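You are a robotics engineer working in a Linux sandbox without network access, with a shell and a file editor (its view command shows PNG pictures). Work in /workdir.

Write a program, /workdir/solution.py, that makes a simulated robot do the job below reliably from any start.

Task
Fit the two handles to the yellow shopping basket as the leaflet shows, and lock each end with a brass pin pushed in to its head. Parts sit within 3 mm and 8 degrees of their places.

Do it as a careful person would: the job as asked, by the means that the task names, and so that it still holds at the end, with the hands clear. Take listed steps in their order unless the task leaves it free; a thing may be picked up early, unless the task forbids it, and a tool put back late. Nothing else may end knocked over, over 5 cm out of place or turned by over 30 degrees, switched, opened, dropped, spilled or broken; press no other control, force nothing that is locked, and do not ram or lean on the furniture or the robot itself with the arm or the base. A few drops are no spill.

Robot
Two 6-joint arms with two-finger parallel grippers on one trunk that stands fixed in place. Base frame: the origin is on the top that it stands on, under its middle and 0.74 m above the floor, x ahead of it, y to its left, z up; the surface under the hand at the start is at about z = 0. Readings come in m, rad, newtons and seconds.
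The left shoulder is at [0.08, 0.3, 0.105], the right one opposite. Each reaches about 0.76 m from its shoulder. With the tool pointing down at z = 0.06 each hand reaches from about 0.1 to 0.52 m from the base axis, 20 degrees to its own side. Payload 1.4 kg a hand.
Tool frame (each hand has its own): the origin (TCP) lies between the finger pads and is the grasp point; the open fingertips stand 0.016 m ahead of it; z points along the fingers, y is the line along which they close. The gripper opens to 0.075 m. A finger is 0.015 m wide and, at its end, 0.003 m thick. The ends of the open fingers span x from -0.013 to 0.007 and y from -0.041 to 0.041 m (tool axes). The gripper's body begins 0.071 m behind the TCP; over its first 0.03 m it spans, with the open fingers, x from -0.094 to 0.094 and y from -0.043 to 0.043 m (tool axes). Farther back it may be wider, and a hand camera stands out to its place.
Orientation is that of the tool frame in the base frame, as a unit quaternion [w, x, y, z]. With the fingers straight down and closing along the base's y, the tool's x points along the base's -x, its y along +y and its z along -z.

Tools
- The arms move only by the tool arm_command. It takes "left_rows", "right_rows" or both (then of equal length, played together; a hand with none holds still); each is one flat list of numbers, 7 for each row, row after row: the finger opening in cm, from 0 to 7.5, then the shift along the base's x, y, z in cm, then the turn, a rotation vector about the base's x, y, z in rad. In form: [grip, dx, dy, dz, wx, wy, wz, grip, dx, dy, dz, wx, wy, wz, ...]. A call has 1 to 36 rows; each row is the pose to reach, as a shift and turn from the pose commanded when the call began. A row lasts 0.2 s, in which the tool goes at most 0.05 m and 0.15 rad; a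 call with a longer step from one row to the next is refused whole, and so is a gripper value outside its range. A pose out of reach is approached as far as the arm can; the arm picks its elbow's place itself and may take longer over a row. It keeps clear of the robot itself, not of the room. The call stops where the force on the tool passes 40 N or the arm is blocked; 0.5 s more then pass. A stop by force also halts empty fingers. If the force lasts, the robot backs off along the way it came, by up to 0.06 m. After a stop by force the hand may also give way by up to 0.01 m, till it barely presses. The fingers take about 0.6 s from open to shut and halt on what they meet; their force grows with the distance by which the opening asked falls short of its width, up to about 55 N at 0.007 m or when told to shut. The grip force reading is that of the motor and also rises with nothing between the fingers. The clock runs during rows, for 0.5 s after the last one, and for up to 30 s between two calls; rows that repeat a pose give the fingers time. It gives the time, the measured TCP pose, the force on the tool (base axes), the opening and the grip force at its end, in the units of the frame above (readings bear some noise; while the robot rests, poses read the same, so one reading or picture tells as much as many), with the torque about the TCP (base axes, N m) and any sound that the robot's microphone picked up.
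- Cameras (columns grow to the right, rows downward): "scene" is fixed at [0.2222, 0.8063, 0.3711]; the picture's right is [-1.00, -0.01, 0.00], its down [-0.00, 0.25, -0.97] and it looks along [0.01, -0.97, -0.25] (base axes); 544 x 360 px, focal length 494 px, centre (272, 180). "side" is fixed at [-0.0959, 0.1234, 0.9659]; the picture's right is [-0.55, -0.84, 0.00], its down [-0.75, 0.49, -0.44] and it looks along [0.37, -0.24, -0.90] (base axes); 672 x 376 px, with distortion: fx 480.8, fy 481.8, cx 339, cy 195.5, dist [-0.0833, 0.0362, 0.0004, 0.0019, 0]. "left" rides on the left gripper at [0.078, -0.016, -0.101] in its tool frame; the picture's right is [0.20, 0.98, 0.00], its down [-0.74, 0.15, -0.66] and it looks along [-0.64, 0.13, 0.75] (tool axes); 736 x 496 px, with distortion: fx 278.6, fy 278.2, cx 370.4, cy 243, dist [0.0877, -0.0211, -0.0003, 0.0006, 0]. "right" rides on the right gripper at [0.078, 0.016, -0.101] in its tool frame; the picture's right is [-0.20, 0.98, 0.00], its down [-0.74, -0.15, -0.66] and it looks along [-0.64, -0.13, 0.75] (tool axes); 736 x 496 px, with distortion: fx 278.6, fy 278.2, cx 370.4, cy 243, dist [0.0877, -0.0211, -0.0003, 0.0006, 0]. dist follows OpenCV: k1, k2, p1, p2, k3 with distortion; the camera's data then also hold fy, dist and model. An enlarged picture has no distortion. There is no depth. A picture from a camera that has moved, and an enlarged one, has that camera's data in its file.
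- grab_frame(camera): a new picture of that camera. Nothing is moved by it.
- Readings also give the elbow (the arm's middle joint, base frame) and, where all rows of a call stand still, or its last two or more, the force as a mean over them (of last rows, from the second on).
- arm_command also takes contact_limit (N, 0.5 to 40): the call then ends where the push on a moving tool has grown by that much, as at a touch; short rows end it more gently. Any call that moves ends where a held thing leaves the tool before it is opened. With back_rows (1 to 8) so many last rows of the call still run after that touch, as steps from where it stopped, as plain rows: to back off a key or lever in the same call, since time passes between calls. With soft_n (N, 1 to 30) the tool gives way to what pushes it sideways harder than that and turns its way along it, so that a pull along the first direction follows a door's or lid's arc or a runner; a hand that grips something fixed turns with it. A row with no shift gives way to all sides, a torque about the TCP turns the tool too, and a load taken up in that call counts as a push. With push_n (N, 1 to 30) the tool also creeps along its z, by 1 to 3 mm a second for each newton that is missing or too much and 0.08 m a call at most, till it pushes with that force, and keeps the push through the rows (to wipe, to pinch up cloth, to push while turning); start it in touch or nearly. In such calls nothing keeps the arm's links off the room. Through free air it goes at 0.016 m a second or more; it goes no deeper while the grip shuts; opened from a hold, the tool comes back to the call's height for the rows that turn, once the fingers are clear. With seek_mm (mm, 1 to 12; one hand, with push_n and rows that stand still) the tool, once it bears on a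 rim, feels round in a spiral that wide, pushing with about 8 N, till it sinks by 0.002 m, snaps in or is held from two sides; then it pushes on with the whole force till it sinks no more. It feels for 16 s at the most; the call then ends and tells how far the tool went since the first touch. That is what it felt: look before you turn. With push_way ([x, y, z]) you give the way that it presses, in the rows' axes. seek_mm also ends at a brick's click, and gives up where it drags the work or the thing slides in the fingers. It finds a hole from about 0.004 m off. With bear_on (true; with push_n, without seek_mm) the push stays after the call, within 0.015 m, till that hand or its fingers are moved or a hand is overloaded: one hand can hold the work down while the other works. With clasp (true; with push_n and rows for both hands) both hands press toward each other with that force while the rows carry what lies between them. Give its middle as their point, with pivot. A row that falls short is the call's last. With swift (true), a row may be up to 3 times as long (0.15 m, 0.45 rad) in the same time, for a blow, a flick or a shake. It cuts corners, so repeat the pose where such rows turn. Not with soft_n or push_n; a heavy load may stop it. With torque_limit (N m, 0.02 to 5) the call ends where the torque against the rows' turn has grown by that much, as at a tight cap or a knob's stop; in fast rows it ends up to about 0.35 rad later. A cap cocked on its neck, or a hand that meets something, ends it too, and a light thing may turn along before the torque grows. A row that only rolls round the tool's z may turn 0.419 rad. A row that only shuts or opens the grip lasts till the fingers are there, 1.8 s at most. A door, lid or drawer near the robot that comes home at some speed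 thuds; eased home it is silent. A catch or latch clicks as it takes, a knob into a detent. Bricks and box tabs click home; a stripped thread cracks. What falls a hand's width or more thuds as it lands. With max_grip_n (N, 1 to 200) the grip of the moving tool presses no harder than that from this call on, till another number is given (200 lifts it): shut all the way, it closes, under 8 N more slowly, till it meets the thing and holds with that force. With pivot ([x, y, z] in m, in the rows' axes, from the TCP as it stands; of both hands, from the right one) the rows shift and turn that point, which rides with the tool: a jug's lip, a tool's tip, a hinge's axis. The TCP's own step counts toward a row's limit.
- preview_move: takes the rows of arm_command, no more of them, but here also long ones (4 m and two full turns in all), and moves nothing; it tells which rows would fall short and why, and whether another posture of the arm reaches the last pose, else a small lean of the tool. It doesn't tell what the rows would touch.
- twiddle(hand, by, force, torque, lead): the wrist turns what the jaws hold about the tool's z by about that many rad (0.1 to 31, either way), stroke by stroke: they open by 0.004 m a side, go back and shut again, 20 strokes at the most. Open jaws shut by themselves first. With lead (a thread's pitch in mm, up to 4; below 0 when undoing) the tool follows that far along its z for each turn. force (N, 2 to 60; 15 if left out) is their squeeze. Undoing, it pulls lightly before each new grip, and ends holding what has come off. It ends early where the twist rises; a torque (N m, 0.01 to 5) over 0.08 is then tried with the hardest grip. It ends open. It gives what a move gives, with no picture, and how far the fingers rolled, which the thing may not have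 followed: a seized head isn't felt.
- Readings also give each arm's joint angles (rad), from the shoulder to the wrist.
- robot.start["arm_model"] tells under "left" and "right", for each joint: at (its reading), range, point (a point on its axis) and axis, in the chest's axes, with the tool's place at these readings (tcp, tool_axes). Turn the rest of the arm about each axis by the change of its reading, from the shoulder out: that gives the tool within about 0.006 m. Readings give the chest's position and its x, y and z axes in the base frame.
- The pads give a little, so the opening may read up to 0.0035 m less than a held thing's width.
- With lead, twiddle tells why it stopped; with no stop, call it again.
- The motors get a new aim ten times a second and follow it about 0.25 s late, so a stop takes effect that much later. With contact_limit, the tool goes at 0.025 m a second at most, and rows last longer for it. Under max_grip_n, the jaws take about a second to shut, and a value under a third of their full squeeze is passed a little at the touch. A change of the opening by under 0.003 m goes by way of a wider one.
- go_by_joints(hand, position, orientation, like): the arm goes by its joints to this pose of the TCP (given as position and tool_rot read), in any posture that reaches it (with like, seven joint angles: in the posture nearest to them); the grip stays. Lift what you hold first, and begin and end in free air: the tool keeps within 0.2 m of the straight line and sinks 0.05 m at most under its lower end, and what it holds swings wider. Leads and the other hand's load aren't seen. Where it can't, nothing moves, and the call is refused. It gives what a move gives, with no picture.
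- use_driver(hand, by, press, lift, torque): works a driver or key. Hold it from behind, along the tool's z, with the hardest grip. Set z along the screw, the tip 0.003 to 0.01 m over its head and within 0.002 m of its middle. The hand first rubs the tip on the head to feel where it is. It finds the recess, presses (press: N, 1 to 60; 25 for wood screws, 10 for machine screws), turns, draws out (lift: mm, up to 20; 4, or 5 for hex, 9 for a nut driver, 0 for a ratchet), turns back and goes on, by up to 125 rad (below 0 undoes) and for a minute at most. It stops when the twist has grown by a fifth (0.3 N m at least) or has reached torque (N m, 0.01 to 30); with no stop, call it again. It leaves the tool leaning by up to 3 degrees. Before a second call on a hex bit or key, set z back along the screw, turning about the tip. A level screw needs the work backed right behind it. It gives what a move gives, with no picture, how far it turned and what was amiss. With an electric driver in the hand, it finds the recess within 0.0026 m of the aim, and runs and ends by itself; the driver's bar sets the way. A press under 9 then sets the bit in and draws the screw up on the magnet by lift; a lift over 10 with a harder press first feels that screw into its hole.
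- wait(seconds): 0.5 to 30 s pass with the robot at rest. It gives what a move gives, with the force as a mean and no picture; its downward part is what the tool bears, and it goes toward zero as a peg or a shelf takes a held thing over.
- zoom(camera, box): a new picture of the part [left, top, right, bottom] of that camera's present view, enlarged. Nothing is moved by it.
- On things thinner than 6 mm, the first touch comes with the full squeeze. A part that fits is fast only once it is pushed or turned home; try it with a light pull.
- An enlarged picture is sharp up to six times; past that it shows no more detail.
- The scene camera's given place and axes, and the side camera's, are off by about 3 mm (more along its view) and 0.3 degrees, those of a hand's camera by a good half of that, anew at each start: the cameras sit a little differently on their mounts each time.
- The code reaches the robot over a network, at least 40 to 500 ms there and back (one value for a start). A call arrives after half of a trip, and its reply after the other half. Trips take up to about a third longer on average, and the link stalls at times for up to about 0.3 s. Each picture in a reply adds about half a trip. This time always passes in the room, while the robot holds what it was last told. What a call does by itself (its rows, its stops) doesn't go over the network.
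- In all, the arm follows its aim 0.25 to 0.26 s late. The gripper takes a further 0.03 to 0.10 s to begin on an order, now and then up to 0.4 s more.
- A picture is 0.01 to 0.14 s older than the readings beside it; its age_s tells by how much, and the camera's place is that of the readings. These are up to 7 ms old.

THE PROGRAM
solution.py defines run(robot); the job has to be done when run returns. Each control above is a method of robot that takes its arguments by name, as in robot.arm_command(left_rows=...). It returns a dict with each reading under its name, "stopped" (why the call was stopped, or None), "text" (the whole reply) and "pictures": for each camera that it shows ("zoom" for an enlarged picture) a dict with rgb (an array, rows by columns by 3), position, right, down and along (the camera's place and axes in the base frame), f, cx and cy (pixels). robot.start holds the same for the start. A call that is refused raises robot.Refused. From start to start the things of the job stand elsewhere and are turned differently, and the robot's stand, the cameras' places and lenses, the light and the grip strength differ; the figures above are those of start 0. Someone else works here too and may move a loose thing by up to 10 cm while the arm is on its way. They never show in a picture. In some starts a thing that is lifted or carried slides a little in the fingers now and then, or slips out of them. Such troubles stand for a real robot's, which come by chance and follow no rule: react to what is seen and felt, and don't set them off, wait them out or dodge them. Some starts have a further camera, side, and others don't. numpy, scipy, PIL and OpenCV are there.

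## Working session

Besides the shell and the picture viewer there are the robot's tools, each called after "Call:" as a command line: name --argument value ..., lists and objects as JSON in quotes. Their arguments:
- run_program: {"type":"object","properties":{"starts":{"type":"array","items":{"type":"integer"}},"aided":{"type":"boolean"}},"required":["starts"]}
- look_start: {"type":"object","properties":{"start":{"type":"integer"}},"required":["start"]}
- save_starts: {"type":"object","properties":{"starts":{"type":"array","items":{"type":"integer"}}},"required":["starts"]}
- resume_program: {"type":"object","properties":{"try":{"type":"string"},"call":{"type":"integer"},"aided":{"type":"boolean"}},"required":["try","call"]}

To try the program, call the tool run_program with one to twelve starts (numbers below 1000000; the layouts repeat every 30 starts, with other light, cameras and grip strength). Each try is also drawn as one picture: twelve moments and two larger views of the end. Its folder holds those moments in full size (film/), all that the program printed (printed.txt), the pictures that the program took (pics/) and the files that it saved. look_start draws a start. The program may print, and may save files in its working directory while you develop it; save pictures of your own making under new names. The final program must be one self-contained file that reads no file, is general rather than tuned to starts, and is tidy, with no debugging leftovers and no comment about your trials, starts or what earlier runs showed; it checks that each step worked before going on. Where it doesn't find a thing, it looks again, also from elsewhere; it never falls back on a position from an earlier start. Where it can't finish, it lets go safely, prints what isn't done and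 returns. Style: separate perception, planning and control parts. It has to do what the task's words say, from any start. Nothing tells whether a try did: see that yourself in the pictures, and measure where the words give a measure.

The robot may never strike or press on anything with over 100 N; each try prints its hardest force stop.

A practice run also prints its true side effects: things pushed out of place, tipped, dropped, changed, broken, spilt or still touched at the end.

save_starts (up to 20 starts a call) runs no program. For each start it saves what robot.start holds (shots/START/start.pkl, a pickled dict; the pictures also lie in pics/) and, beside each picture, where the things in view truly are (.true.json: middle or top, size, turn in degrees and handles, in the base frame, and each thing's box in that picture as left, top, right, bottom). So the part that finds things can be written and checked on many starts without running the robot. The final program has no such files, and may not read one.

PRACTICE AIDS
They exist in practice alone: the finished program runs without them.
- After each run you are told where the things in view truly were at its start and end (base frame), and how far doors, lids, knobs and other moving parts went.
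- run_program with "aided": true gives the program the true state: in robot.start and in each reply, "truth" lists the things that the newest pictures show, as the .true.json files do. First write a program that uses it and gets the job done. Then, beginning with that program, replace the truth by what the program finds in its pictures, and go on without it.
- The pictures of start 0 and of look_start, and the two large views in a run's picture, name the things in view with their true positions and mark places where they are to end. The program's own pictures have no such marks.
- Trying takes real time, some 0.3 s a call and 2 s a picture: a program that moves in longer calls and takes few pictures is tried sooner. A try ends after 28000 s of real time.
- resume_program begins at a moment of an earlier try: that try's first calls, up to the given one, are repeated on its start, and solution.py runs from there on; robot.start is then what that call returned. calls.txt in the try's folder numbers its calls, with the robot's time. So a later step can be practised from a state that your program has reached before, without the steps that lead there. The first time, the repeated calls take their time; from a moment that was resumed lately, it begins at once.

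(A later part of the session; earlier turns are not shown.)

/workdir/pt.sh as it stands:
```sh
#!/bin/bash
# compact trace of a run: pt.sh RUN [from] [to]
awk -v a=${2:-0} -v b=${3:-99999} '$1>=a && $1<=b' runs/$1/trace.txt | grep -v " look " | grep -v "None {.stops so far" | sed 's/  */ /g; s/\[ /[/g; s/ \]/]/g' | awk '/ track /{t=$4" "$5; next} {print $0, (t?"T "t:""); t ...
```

```bash
cd /workdir; cat src/58_scene.py src/60_grips.py src/62_plans.py
```

```text
# =============================================================================
# Planning: the scene
# =============================================================================

def seat(basket, side):
    """Where a handle stands in the sockets on one side of the basket."""
    return basket @ pose((0, side * SLOT_Y, SEATED_Z))


def hole(basket, side, end):
    """The frame of a pin that is home in a socket."""
    return basket @ upright(end * SOCKET_X, side * (SOCKET_FACE + HEAD_HALF), -side * np.pi / 2, HOLE_Z)


def standing_out(home, pin):
    return (home - pin)[:3, 3] @ home[:3, 0]


LEG_ENDS = np.array([-SOCKET_X * EX, SOCKET_X * EX])
SOCKETS = list(itertools.product((-1, 1), (-1, 1)))
# Before the first look: the most room that the things on the table may take.
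UNSEEN = [box_between(np.eye(4), (0.07, -0.5, 0), (0.6, 0.5, 0.125)), wall_box(-0.47),
          box_between(pose((0.39, 0, 0), turn(LEAFLET_LEAN * EY)), (0, -0.8, 0), (0.2, 0.8, LEAFLET_SLOPE))]


def besides(things, one):
    return [thing for thing in things if thing is not one]


@dataclass
class Scene:
    """Where things are. Handles and pins are the loose ones; fitted and pinned name the sides and sockets that hold one."""
    basket: np.ndarray = None
    handles: list = field(default_factory=list)
    pins: list = field(default_factory=list)
    holders: list = field(default_factory=list)
    others: list = field(default_factory=lambda: copy.deepcopy(UNSEEN))
    fitted: list = field(default_factory=list)
    pinned: list = field(default_factory=list)
    pictures: list = field(default_factory=list)

    def drift(self, motion):
        """Follows a change in what is known of the arms, which shifts all that they have seen."""
        for frame in (*self.handles, *self.pins, *self.holders, *(box.frame for box in self.others),
                      *(picture.camera for picture in self.pictures)):
            frame[:] = motion @ frame

    def without(self, thing):
        return replace(self, basket=None if thing is self.basket else self.basket,
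                       handles=besides(self.handles, thing), pins=besides(self.pins, thing))

    def on_basket(self):
        boxes = [box for side in self.fitted for box in handle_boxes(seat(self.basket, side))]
        return boxes + [box for socket in self.pinned for box in pin_boxes(hole(self.basket, *socket))]

    def on_basket_except(self, points):
        """What is on the basket, but for the one handle or pin that those points belong to."""
        groups = [handle_boxes(seat(self.basket, side)) for side in self.fitted]
        groups += [pin_boxes(hole(self.basket, *socket)) for socket in self.pinned]
        return [box for group in groups for box in group if np.min([part.distance(points) for part in group], 0).mean() > 4 * MM]

    def basket_parts(self):
        return [] if self.basket is None else basket_boxes(self.basket) + self.on_basket()

    def obstacles(self):
        boxes = [*self.others, *map(holder_box, self.holders), *self.basket_parts()]
        boxes += [box for handle in self.handles for box in handle_boxes(handle)]
        return boxes + [box for pin in self.pins for box in pin_boxes(pin)]

    def hides(self, eyes, pin):
        """For each eye, whether the basket or a holder hides a part of the pin."""
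        boxes = [basket_hull(self.basket), *map(holder_box, self.holders)]
        points = carry(pin, PIN_BALLS[:1 if hangs(pin) else None, :3])
        return np.any([box.hides(eyes[..., None, :], points) for box in boxes], (0, -1))

    def distance(self, points):
        """How far the points are from the nearest thing."""
        return np.min([box.distance(points) for box in [*self.obstacles(), *ROBOT_BOXES, basket_hull(self.basket)]], 0)


def take_stock(scene):
    """Fills in the holders, the handles and everything else from the scene's pictures."""
    scene.holders = find_holders(scene.pictures)
    scene.pins = [pin for pin in scene.pins
                  if not hangs(pin) or any(holder_box(holder).distance(pin[:3, 3]) < 0.016 for holder in scene.holders)]
    handles = [find_handle(scene.pictures, holder) for holder in scene.holders]
    scene.handles = [handle for handle in handles if handle is not None]
    standing = [*map(holder_box, scene.holders), *(box for handle in scene.handles for box in handle_boxes(handle))]
    ground = Ground(scene.pictures, standing)
    leaflet, wall = ground.leaflet(), wall_box(ground.right_end())
    known = [basket_hull(scene.basket), *standing, *ROBOT_BOXES, wall, *(box for pin in scene.pins for box in pin_boxes(pin)),
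             box_between(leaflet, (0, -LEAFLET_HALF - 0.02, 0), (0.3, LEAFLET_HALF + 0.02, 0.02))]
    scene.others = [wall, *leaflet_boxes(leaflet), *ground.clutter(known)]
    scene.pictures = []


# =============================================================================
# Planning: grips
# =============================================================================

ABOVE_PIN, LOOK_HEIGHT = 0.06, 0.028


def raised(frames, *heights):
    """Each frame at each of the heights above itself: (N, heights, 4, 4)."""
    return np.array([pose(height * EZ) for height in heights]) @ frames[:, None]


def drawn_back(frames, *distances, axis=EZ):
    """Each frame drawn back along its own axis by each of the distances: (N, distances, 4, 4)."""
    return frames[:, None] @ np.array([pose(-distance * axis) for distance in distances])


@dataclass(eq=False)
class Grip:
    """The tool in a thing's frame, with open and with shut fingers.

    A less sure grip has a penalty, counted as lost room. The hand comes from the direction up, and so far along it as
    the stroke the fingers are clear of the thing. Laid is the tool in the frame of where a pin is to come to rest.
    """
    open: np.ndarray
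    shut: np.ndarray
    opening: float
    width: float
    penalty: float = 0.0
    stroke: float = 0.04
    up: np.ndarray = None
    laid: np.ndarray = None

    def __post_init__(self):
        self.up = -self.open[:3, 2] if self.up is None else self.up
        self.laid = self.shut if self.laid is None else self.laid
        self.clear = self.over(self.stroke)
        self.way_down = np.array([self.over(height) for height in (0, LOOK_HEIGHT, ABOVE_PIN)])

    def over(self, height):
        return shifted(self.open, height * self.up)


def pointing_down(tilt, yaw=0.0):
    """The tool's turn with the fingers down and then tilted so as to lower the camera; in degrees."""
    return turn(np.radians(yaw) * EZ) @ turn(-np.radians(tilt) * EY) @ FINGERS_DOWN


def fingertips_at(point, rotation):
    """The tool with that turn whose fingertips' lower corner is at the point's height, and their middle over it."""
    corners = FINGER_PIECES[0][:2] @ rotation.T
    return pose(point - np.r_[corners[:, :2].mean(0), corners[:, 2].min()], rotation)


def side_grip(tilt, lean=0, reverse=False, skew=0, shank=False):
    """Across a lying pin's head or shank; angles in degrees. The camera is behind the pin unless reversed.

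    A skewed pin turns square to the fingers as they shut.
    """
    rotation = pointing_down(tilt, 180 * reverse)
    tilt, lean, skew = np.radians([tilt, lean, skew])
    ahead = 6 * MM * max(0, np.sin(tilt))
    at = pose((17 * MM - ahead * reverse if shank else -3.5 * MM + ahead * (not reverse)) * EX)
    opening = 0.022 + 0.012 * abs(skew)
    tool = pose(rotation=turn(lean * EX)) @ fingertips_at(((opening / 2 + 3 * MM) * abs(np.sin(lean)) - HEAD_RADIUS) * EZ, rotation)
    penalty = 0.07 * lean ** 2 + 0.025 * skew ** 2 + 0.003 * abs(tilt) + 5 * MM * shank + 3 * MM * (tilt > 0.7)
    return Grip(at @ upright(0, 0, skew) @ tool, at @ tool, opening, 2 * (SHANK_RADIUS if shank else HEAD_RADIUS), penalty, up=EZ)


def end_grip(tilt, yaw):
    """From a lying pin's tip to the back of its head."""
    tool = fingertips_at(np.array([(PIN_TIP - HEAD_HALF) / 2, 0, -HEAD_RADIUS]), pointing_down(tilt, yaw))
    return Grip(tool, tool, 0.042, PIN_TIP + HEAD_HALF, (7 + 0.02 * abs(tilt)) * MM)


def top_grip(tilt, yaw):
    """On the head of a pin that hangs upright. It is laid down tip first, the flatter the more the camera is raised."""
    tool = pose(rotation=TIP_DOWN.T) @ fingertips_at(-2.5 * MM * EZ, pointing_down(tilt, yaw))
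    tip = pose((PIN_TIP, 0, 1.5 * MM - HEAD_RADIUS), pointing_down(42) @ tool[:3, :3].T)
    return Grip(tool, tool, 0.026, 2 * HEAD_RADIUS, 0.25 * MM * (tilt + 30), up=-EX, laid=tip @ pose(-PIN_TIP * EX) @ tool)


def pusher(tilt, reverse):
    """Shut fingertips against the back of a pin's head."""
    tool = pose((-HEAD_HALF, 0, -2.5 * MM), pointing_down(tilt, 180 * reverse)) @ pose(-FINGER_PIECES[0][0 if reverse else 1])
    return Grip(tool, tool, 0, 0)


def arch_grip(angle, tilt, reverse):
    """On the faces of a handle's arch at an angle from its top, with the tool tilted in the handle's plane; in degrees."""
    point = ARCH_Z * EZ + turn(np.radians(angle) * EY) @ EZ * (SOCKET_X - MM)
    tool = pose(point, turn(np.radians(tilt) * EY) @ pointing_down(0, 180 * reverse)) @ pose((3 * MM, 0, -4 * MM))
    x, _, z = carry(inverse(tool), HANDLE_BALLS[:, :3]).T
    stroke = 0.038 - z[(x < 0.012) & (x > np.minimum(z - 0.027, -0.012))].min()
    return Grip(tool, tool, 0.032, HANDLE_THICKNESS, (0.04 * abs(angle) + 0.08 * abs(tilt - angle)) * MM, stroke)


def rim_grip(wall, along, tilt, reverse):
    """On one of the basket's four walls, at a distance from its middle, with the tool tilted along it."""
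    frame = upright(0, 0, wall * np.pi / 2) @ pose((along, BASKET_HALF[1 - wall % 2], BASKET_HEIGHT - 0.012), turn(np.radians(tilt) * EY))
    tool = frame @ pose(rotation=pointing_down(0, 180 * reverse)) @ pose(6 * MM * EX)
    return Grip(tool, tool, 0.03, 3.5 * MM, 0.1 * abs(along) + abs(tilt) * 0.04 * MM)


# Balls that fill each thing when it is carried.
PIN_BALLS = np.r_[beads(-3 * MM * EX, 3 * MM * EX, 2, HEAD_RADIUS), beads(0.012 * EX, 0.021 * EX, 2, SHANK_RADIUS)]
HANDLE_BALLS = np.array([(*carry(box.frame, share * box.half[0] * EX), 6 * MM)
                         for box in handle_boxes(np.eye(4)) for share in (-0.8, -0.4, 0, 0.4, 0.8)])

BOTH = (False, True)
# Families of grips from which a pin can go into its hole; the first of each is the plain one.
LOCKING_GRIPS = [[side_grip(tilt, lean, reverse, skew) for lean in (0, -10, 10) for skew in (0, -20, 20)]
                 for tilt, reverse in ((0, True), (-12, True), (13, True), (33, False), (28, False))]
PLAIN_GRIPS = [side_grip(tilt, 0, reverse) for tilt in (0, -20, 20, 40) for reverse in BOTH]
PIN_GRIPS = [side_grip(tilt, lean, reverse, skew, shank) for tilt, lean, reverse, skew, shank
             in itertools.product(range(-30, 46, 15), range(-20, 21, 10), BOTH, range(-30, 31, 15), BOTH)
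             if not shank or (tilt >= 30 if reverse else tilt <= 0)]
PIN_GRIPS += [end_grip(tilt, yaw) for tilt in range(-30, 46, 5) for yaw in (-90, 90)]
TOP_GRIPS = [top_grip(*choice) for choice in itertools.product((-30, -22, -12, 0, 15), range(0, 360, 15))]
PUSHERS = [pusher(*choice) for choice in ((-10, True), (-25, True), (0, True), (13, True), (45, False), (38, False), (30, False))]
HANDLE_GRIPS = [arch_grip(*choice) for choice in itertools.product(range(-80, 81, 20), range(-55, 56, 5), BOTH)]
HANDLE_GRIPS = [grip for grip in HANDLE_GRIPS if grip.stroke < 0.06]
BASKET_GRIPS = [rim_grip(*choice) for choice in itertools.product(range(4), (0, -0.02, 0.02), (0, -20, 20), BOTH)]


def basket_balls(scene):
    boxes = basket_boxes(np.eye(4)) + replace(scene, basket=np.eye(4)).on_basket()
    points = hull_points([box.corners() for box in boxes], 0.016)
    return np.c_[points, np.full(len(points), 2 * MM)]


# =============================================================================
# Planning: which hand takes what, how, and where to
# =============================================================================

HANDLE_LIFT, HANDLE_HOVER = 0.03, SOCKET_TOP - SEATED_Z + 5 * MM
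# How far a pin is out of its home: well before the hole, and with its tip at the mouth.
PIN_STANDOFF, PIN_HOVER = 0.04, PIN_TIP - HEAD_HALF + 3 * MM
# The same once it is past the mouth, stays in the hole by itself, has entered the handle's leg, and is home.
PAST_MOUTH, SAFE_IN_HOLE, IN_LEG, HOME_WITHIN = 13.5 * MM, 11 * MM, 8 * MM, 1.5 * MM
SEATED_WITHIN = 2 * MM
LEANS = np.radians([0, 10, -10, 20, -20, 24, -24, 28, -28, 32, -32, 36, -36])
CAMERA_PLACE = np.array([0.078, 0, -0.101])


@dataclass
class Plan:
    """A hand takes a thing with a grip and brings it to the goal."""
    score: float
    side: float = 0.0
    thing: np.ndarray = None
    grip: Grip = None
    goal: np.ndarray = None
    room: float = -1.0

    def __bool__(self):
        return bool(self.score > 0)


NO_PLAN = Plan(-1.0)


def best_of(plans):
    return max(plans, key=lambda plan: plan.score, default=NO_PLAN)


@dataclass
class Planner:
    """Chooses hands, grips and places for a scene, for arms with these joint offsets. The idle arm rests.

    So that a failed choice is not simply repeated, it shuns the tool poses at which a hand has failed, and daring lets
    it stray from the best choice by that much room.
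    """
    scene: Scene
    offsets: dict
    rng: np.random.Generator
    failed: list = field(default_factory=list)
    daring: float = 0.0
    enough: float = 7 * MM
    worst_grip: float = 8 * MM

    def given(self, **changes):
        return replace(self, scene=replace(self.scene, **changes))

    def without(self, thing):
        return replace(self, scene=self.scene.without(thing))

    def lenient(self):
        return replace(self, enough=3 * MM, worst_grip=np.inf)

    def scored(self, room, penalty=0.0):
        """Above zero where the room is enough."""
        return np.where(room >= self.enough, room - penalty + 0.05 + self.daring * self.rng.random(np.shape(room)), -1.0)

    def untried(self, side, tools):
        """Plenty of room for each tool pose, but none for one like those at which that hand has failed."""
        rooms = np.full(len(tools), PLENTY)
        for failed in (tool for hand, tool in self.failed if hand == side):
            rooms[(length((tools - failed)[:, :3, 3]) < 0.012) & (length(rotvec(tools @ inverse(failed))) < 0.25)] = -1
        return rooms

    def space(self, side, gap, load=np.zeros((0, 4))):
        return Space(side, self.scene.obstacles(), arm_boxes(-side, rest_joints(-side), OPEN), gap, load, self.offsets[side])

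    # ---- pins on the table

    def pick_rooms(self, side, pin, grips):
        """The room for each grip; none where the hand's camera would not see the pin on the way down."""
        ways = pin @ np.array([grip.way_down for grip in grips])
        eyes = ways[:, 1:, :3, :3] @ (CAMERA_PLACE - 0.016 * side * EY) + ways[:, 1:, :3, 3]
        hidden = self.scene.hides(eyes, pin).all(1)
        rooms = np.where(hidden | (np.array([grip.penalty for grip in grips]) > self.worst_grip), -1, self.untried(side, ways[:, 0]))
        for gap in {gap for grip in grips for gap in (grip.opening, grip.width)}:
            rows = [index for index, grip in enumerate(grips) if gap in (grip.opening, grip.width)]
            rooms[rows] = self.without(pin).space(side, gap).least_room(ways[rows], rooms[rows])
        return rooms

    def can_pick(self, pin):
        choices = [TOP_GRIPS] if hangs(pin) else [PLAIN_GRIPS, PIN_GRIPS]
        return any((self.pick_rooms(side, pin, grips) >= self.enough).any() for grips in choices for side in SIDES.values())

    def spots(self, side, grips, count=700):
        """Places where a pin may be laid for that hand to take with one of the grips, and the room there."""
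        places = self.rng.uniform((0.06, -0.45, HEAD_RADIUS), (0.46, 0.3, HEAD_RADIUS), (8 * count, 3))
        places = places[(self.scene.distance(places) > 0.04) & in_work_area(places)][:count]
        spots = np.array([upright(x, y, self.rng.uniform(-np.pi, np.pi), z) for x, y, z in places])
        space = self.space(side, 0.034)
        rooms = np.max([space.least_room(raised(spots @ grip.shut, 0, ABOVE_PIN)) for grip in grips], 0)
        roomy = rooms > self.enough + 3 * MM
        return spots[roomy], rooms[roomy] - 3 * MM

    def lay(self, side, pin, grip, spots, rooms):
        """The best of the spots for a pin that is held with that grip."""
        room = self.space(side, grip.opening).least_room(raised(spots @ grip.laid, 0, ABOVE_PIN), rooms)
        scores = self.scored(room, grip.penalty + 0.01 * length(spots[:, :3, 3] - pin[:3, 3]))
        return Plan(scores.max(), side, pin, grip, spots[scores.argmax()]) if len(spots) else NO_PLAN

    def shift_pin(self, pin, spots, rooms):
        """The best way to bring a pin to one of the spots."""
        plans, grips = [], TOP_GRIPS if hangs(pin) else PIN_GRIPS
        for side in SIDES.values():
            picks = self.pick_rooms(side, pin, grips)
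            scores = self.scored(picks, np.array([grip.penalty for grip in grips]))
            for index in np.argsort(-scores)[:24]:
                if scores[index] > max(0, best_of(plans).score + MM):
                    plans.append(self.without(pin).lay(side, pin, grips[index], spots, np.minimum(rooms, picks[index])))
        return best_of(plans)

    # ---- pins into their holes

    def insertion(self, side, socket, grip):
        """Brings a pin that is held, or pushed, with that grip into the socket; the goal is leaned about its axis."""
        own_lean = np.arctan(grip.shut[2, 1] / grip.shut[1, 1])
        homes = hole(self.scene.basket, *socket) @ np.array([pose(rotation=turn(lean * EX)) for lean in LEANS - own_lean])
        ways = drawn_back(homes, 2 * MM, PIN_HOVER, PIN_STANDOFF, axis=EX) @ grip.shut
        space = self.without(self.scene.basket).space(side, grip.width + MM)
        space.obstacles += [replace(box, slack=6 * MM) for box in self.scene.basket_parts()]
        rooms = space.least_room(ways)
        scores = self.scored(rooms, 6 * MM * np.abs(LEANS))
        return Plan(scores.max(), side, None, grip, homes[scores.argmax()], rooms[scores.argmax()])

    def ways_in(self, socket):
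        """Each hand and family of grips that can serve the socket, as (plan, grips), best first."""
        ways = [(self.insertion(side, socket, grips[0]), grips) for side in SIDES.values() for grips in LOCKING_GRIPS]
        return sorted((way for way in ways if way[0]), key=lambda way: -way[0].score)

    def push(self, socket, near=0):
        """Presses a pin home with shut fingers, by choice with the hand on the near side."""
        plans = [self.insertion(side, socket, grip) for side in SIDES.values() for grip in PUSHERS]
        return best_of([replace(plan, score=plan.score + 6 * MM * (plan.side == near)) for plan in plans if plan])

    def regrip(self, socket):
        """Takes hold of the pin that stands out of the socket."""
        return next((way for way, _ in self.ways_in(socket)), NO_PLAN)

    def lock(self, socket):
        """Takes a pin as it lies and puts it into the socket."""
        plans = []
        for (way, grips), pin in itertools.product(self.ways_in(socket), itertools.filterfalse(hangs, self.scene.pins)):
            picks = self.pick_rooms(way.side, pin, grips)
            scores = self.scored(np.minimum(picks, way.room), np.array([grip.penalty for grip in grips]) - 0.2 * (picks + way.room))
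            plans.append(Plan(scores.max(), way.side, pin, grips[scores.argmax()], way.goal, min(picks[scores.argmax()], way.room)))
        return best_of(plans)

    def stage(self, socket):
        """Lays a pin so that it can be taken to the socket, or else where the socket's hand can take it at all."""
        ways = self.ways_in(socket)[:3]
        choices = [(way.side, grips[:1], count) for count in (700, 2500) for way, grips in ways]
        for side, grips, count in choices + [(way.side, PLAIN_GRIPS[:2], 400) for way, _ in ways[:1]]:
            for pin in sorted(self.scene.pins, key=lambda pin: -side * pin[1, 3]):
                plan = self.shift_pin(pin, *self.without(pin).spots(side, grips, count))
                if plan:
                    return plan
        return NO_PLAN

    # ---- handles

    def seating(self, side, grips, goal, rooms):
        """For each grip, the room for bringing a handle to that seat and leaving it there."""
        tools, clear = (goal @ np.array(poses) for poses in zip(*((grip.shut, grip.clear) for grip in grips)))
        ways = np.concatenate([raised(tools, HANDLE_HOVER + 8 * MM, 0), clear[:, None]], 1)
        return self.space(side, grips[0].opening).least_room(ways, rooms)

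    def seats(self, face):
        """A handle fits either way round."""
        return [seat(self.scene.basket, face) @ upright(0, 0, yaw) for yaw in (0, np.pi)]

    def fit_handle(self, handle, face):
        """Takes the handle to that side of the basket."""
        plans, rest = [], self.without(handle)
        tools, clear = (handle @ np.array(poses) for poses in zip(*((grip.shut, grip.clear) for grip in HANDLE_GRIPS)))
        penalties = np.array([grip.penalty for grip in HANDLE_GRIPS])
        for side, goal in itertools.product(SIDES.values(), self.seats(face)):
            ways = np.concatenate([raised(tools, 0, HANDLE_LIFT), clear[:, None]], 1)
            rooms = rest.space(side, HANDLE_GRIPS[0].opening).least_room(ways, rest.seating(side, HANDLE_GRIPS, goal, self.untried(side, tools)))
            crossing = 0.05 * max(0, side * (self.scene.basket[1, 3] - goal[1, 3])) + 0.02 * length(goal[:3, 3] - handle[:3, 3])
            scores = self.scored(rooms, penalties + crossing)
            plans.append(Plan(scores.max(), side, handle, HANDLE_GRIPS[scores.argmax()], goal, rooms[scores.argmax()]))
        return best_of(plans)

    def next_handle(self, strict=False):
        """The handle to fit now, with an eye to the one after it. If strict, that one has to be possible too."""
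        plans = []
        for handle, face in itertools.product(self.scene.handles, sorted({-1, 1} - set(self.scene.fitted))):
            plan = self.fit_handle(handle, face)
            if plan and len(self.scene.handles) > 1 and not self.scene.fitted:
                after = self.without(handle).given(fitted=[face]).next_handle()
                plan = replace(plan, score=plan.score + after.score if after or strict else 0.1 * plan.score)
            plans.append(plan)
        return best_of(plans)

    # ---- the basket

    def carry_basket(self, goal):
        """Takes the basket by its rim and slides it to the goal."""
        basket, plans = self.scene.basket, []
        tools, way = np.array([grip.shut for grip in BASKET_GRIPS]), between(basket, goal, 8)
        for side in SIDES.values():
            rooms = self.without(basket).space(side, 0.004).least_room(way[None, ::2] @ tools[:, None], self.untried(side, basket @ tools))
            for place in (basket, goal):
                rooms = self.given(basket=place).space(side, 0.03).least_room(drawn_back(place @ tools, 0, BASKET_GRIPS[0].stroke), rooms)
            scores = self.scored(rooms, np.array([grip.penalty for grip in BASKET_GRIPS]))
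            plans.append(Plan(scores.max(), side, basket, BASKET_GRIPS[scores.argmax()], goal))
        return best_of(plans)

    def basket_places(self):
        """Places to which the basket can slide, nearest first."""
        basket, balls = self.scene.basket, basket_balls(self.scene)
        steps = np.arange(-0.105, 0.11, 0.015)
        moves = np.array(list(itertools.product(steps, steps, np.radians([0, -6, 6, -12, 12, -20, 20, -28, 28, -45, 45, -65, 65]))))
        moves = moves[np.argsort(length(moves * (1, 1, 0.1)))][1:]
        space = self.without(basket).space(1, 0)
        least = min(self.enough, space.load_room(placed(basket[None], balls)) - MM)
        for x, y, yaw in moves:
            goal = shifted(basket @ upright(0, 0, yaw), (x, y, 0))
            if all(space.load_room(placed(way, balls)) > least for way in (goal[None], between(basket, goal, 8))):
                yield goal

    def move_basket(self, needs, limit=150):
        """The least move of the basket after which each need, a test of a planner, is met."""
        needs = list(needs)
        for place in itertools.islice(self.basket_places(), limit):
            there = self.given(basket=place)
            unmet = next((need for need in needs if not need(there)), None)
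            if unmet is not None:
                needs.sort(key=lambda need: need is not unmet)
            elif plan := self.carry_basket(place):
                return plan
        return NO_PLAN

    def with_handles(self):
        return self.given(handles=[], fitted=[-1, 1])

    def serves(self, socket):
        """Whether a pin can be put into the socket and pressed home, with room to spare."""
        fussy = replace(self.with_handles(), enough=self.enough + 3 * MM)
        return fussy.push(socket) and (socket in self.scene.pinned or fussy.ways_in(socket))

    def make_room(self, socket=None):
        """Moves the basket so that all the rest can be done, or at least the socket or else the next handle."""
        def served(socket):
            return lambda planner: planner.serves(socket)

        def free(pin):
            return lambda planner: planner.with_handles().can_pick(pin)

        pins = [free(pin) for pin in self.scene.pins if free(pin)(self.given(basket=pose(EX)))]
        sockets = [served(other) for other in SOCKETS if other == socket or other not in self.scene.pinned]
        if socket is None:
            choices = [[lambda planner: planner.next_handle(True), *sockets, *pins], [lambda planner: planner.next_handle()]]
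        elif socket in self.scene.pinned:
            choices = [sockets + pins, [served(socket)]]
        else:
            choices = [sockets + pins, [served(socket), lambda planner: any(need(planner) for need in pins)], pins]
        return next(filter(None, (self.move_basket(needs) for needs in choices if not all(need(self) for need in needs))), NO_PLAN)


def face_of(basket, frame):
    return int(np.sign(carry(inverse(basket), frame[:3, 3])[1]))


def socket_of(basket, frame):
    return face_of(basket, frame), int(np.sign(carry(inverse(basket), frame[:3, 3])[0]))
```

```bash
cd /workdir; W=170 ./pt.sh 029_start33 215 250; echo; W=170 ./pt.sh 029_start44 465 490; echo;  W=170 ./pt.sh 029_start47 270 300
```

```text
215 spot 0.00 0 [0. 0. 0. 0. 0. 0.] 
216 spot 0.00 0 [0. 0. 0. 0. 0. 0.] 
221 no basket 0.00 0 
222 STEP insert_pin -1.0 room 0.007 [-0.1 2.4 13.6 169. -1.7 -19.3] penalty 0.0028 0.007 
225 pin 0.96 98 [224.8 187.2 15.9 0. 0. -146.6] 
230 pin 0.83 85 [228.3 187.7 13.4 -0.1 -0. -146.8] 
235 down rise 4.0 lag 4.8 [-9.9 -5.5 13.] [-1.1 -2.6 6.8] 
241 down rise 0.4 lag 3.0 [-0.2 -1.8 0.2] [1.5 2.5 10.] 
242 gap 0.0092 of 0.0108 
246 held 0.47 24 [5.1 -3.1 -0.4 0. -0.4 -0.4] 
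246 TROUBLE the pin does not show between the fingers 

466 slid [-0.8 -1.4 0. 0. 0. 0.] 
466 STEP shift_pin 1.0 room -1.0 [-10.4 -2.1 12. 4.9 134.6 11.8] penalty 0.0075 0.007 
470 pin 0.75 63 [143.2 -180.2 7.8 -0.2 -0.2 -103.] 
475 pin 0.76 56 [141. -180.7 8.5 -0. -0. -104.8] 
481 down rise 0.7 lag 6.9 [2. 0.9 -0.] [-0.5 2.2 2.8] 
482 gap 0.0093 of 0.0108 

270 advance -1.0 [-1.4 -0.2 -0.2 0.1 0.3 0.4] gave 1.7 [-0.2 -1.3 0.1] [((50, -88, 89), 93), ((-49, -90, 89), 92)] 
275 head 1.00 51 [-1.2 -0.5 -0.4 -0. -3.8 0.8] eye [-0.0023 0.0782 0.1575] [((50, -88, 89), 93), ((-49, -90, 89), 93)] 
275 STEP insert_pin -1.0 room 0.008 [-7.1 2.4 13.9 169.1 1.6 17.8] penalty 0.0058 0.007 
278 pin 0.97 99 [166.2 220.5 8. 0.2 -0. 172.] 
283 pin 0.97 101 [166.9 220.1 8.9 0.1 -0. 172.] 
291 down rise 2.2 lag 9.5 [-0.8 -0.2 0.] [0.5 2.3 3.3] 
292 gap 0.0093 of 0.0108 
296 held 1.00 66 [1. 0. -0. -0. 1.1 -0.6] 
296 TROUBLE the pin cannot reach its hole as it is held 
```

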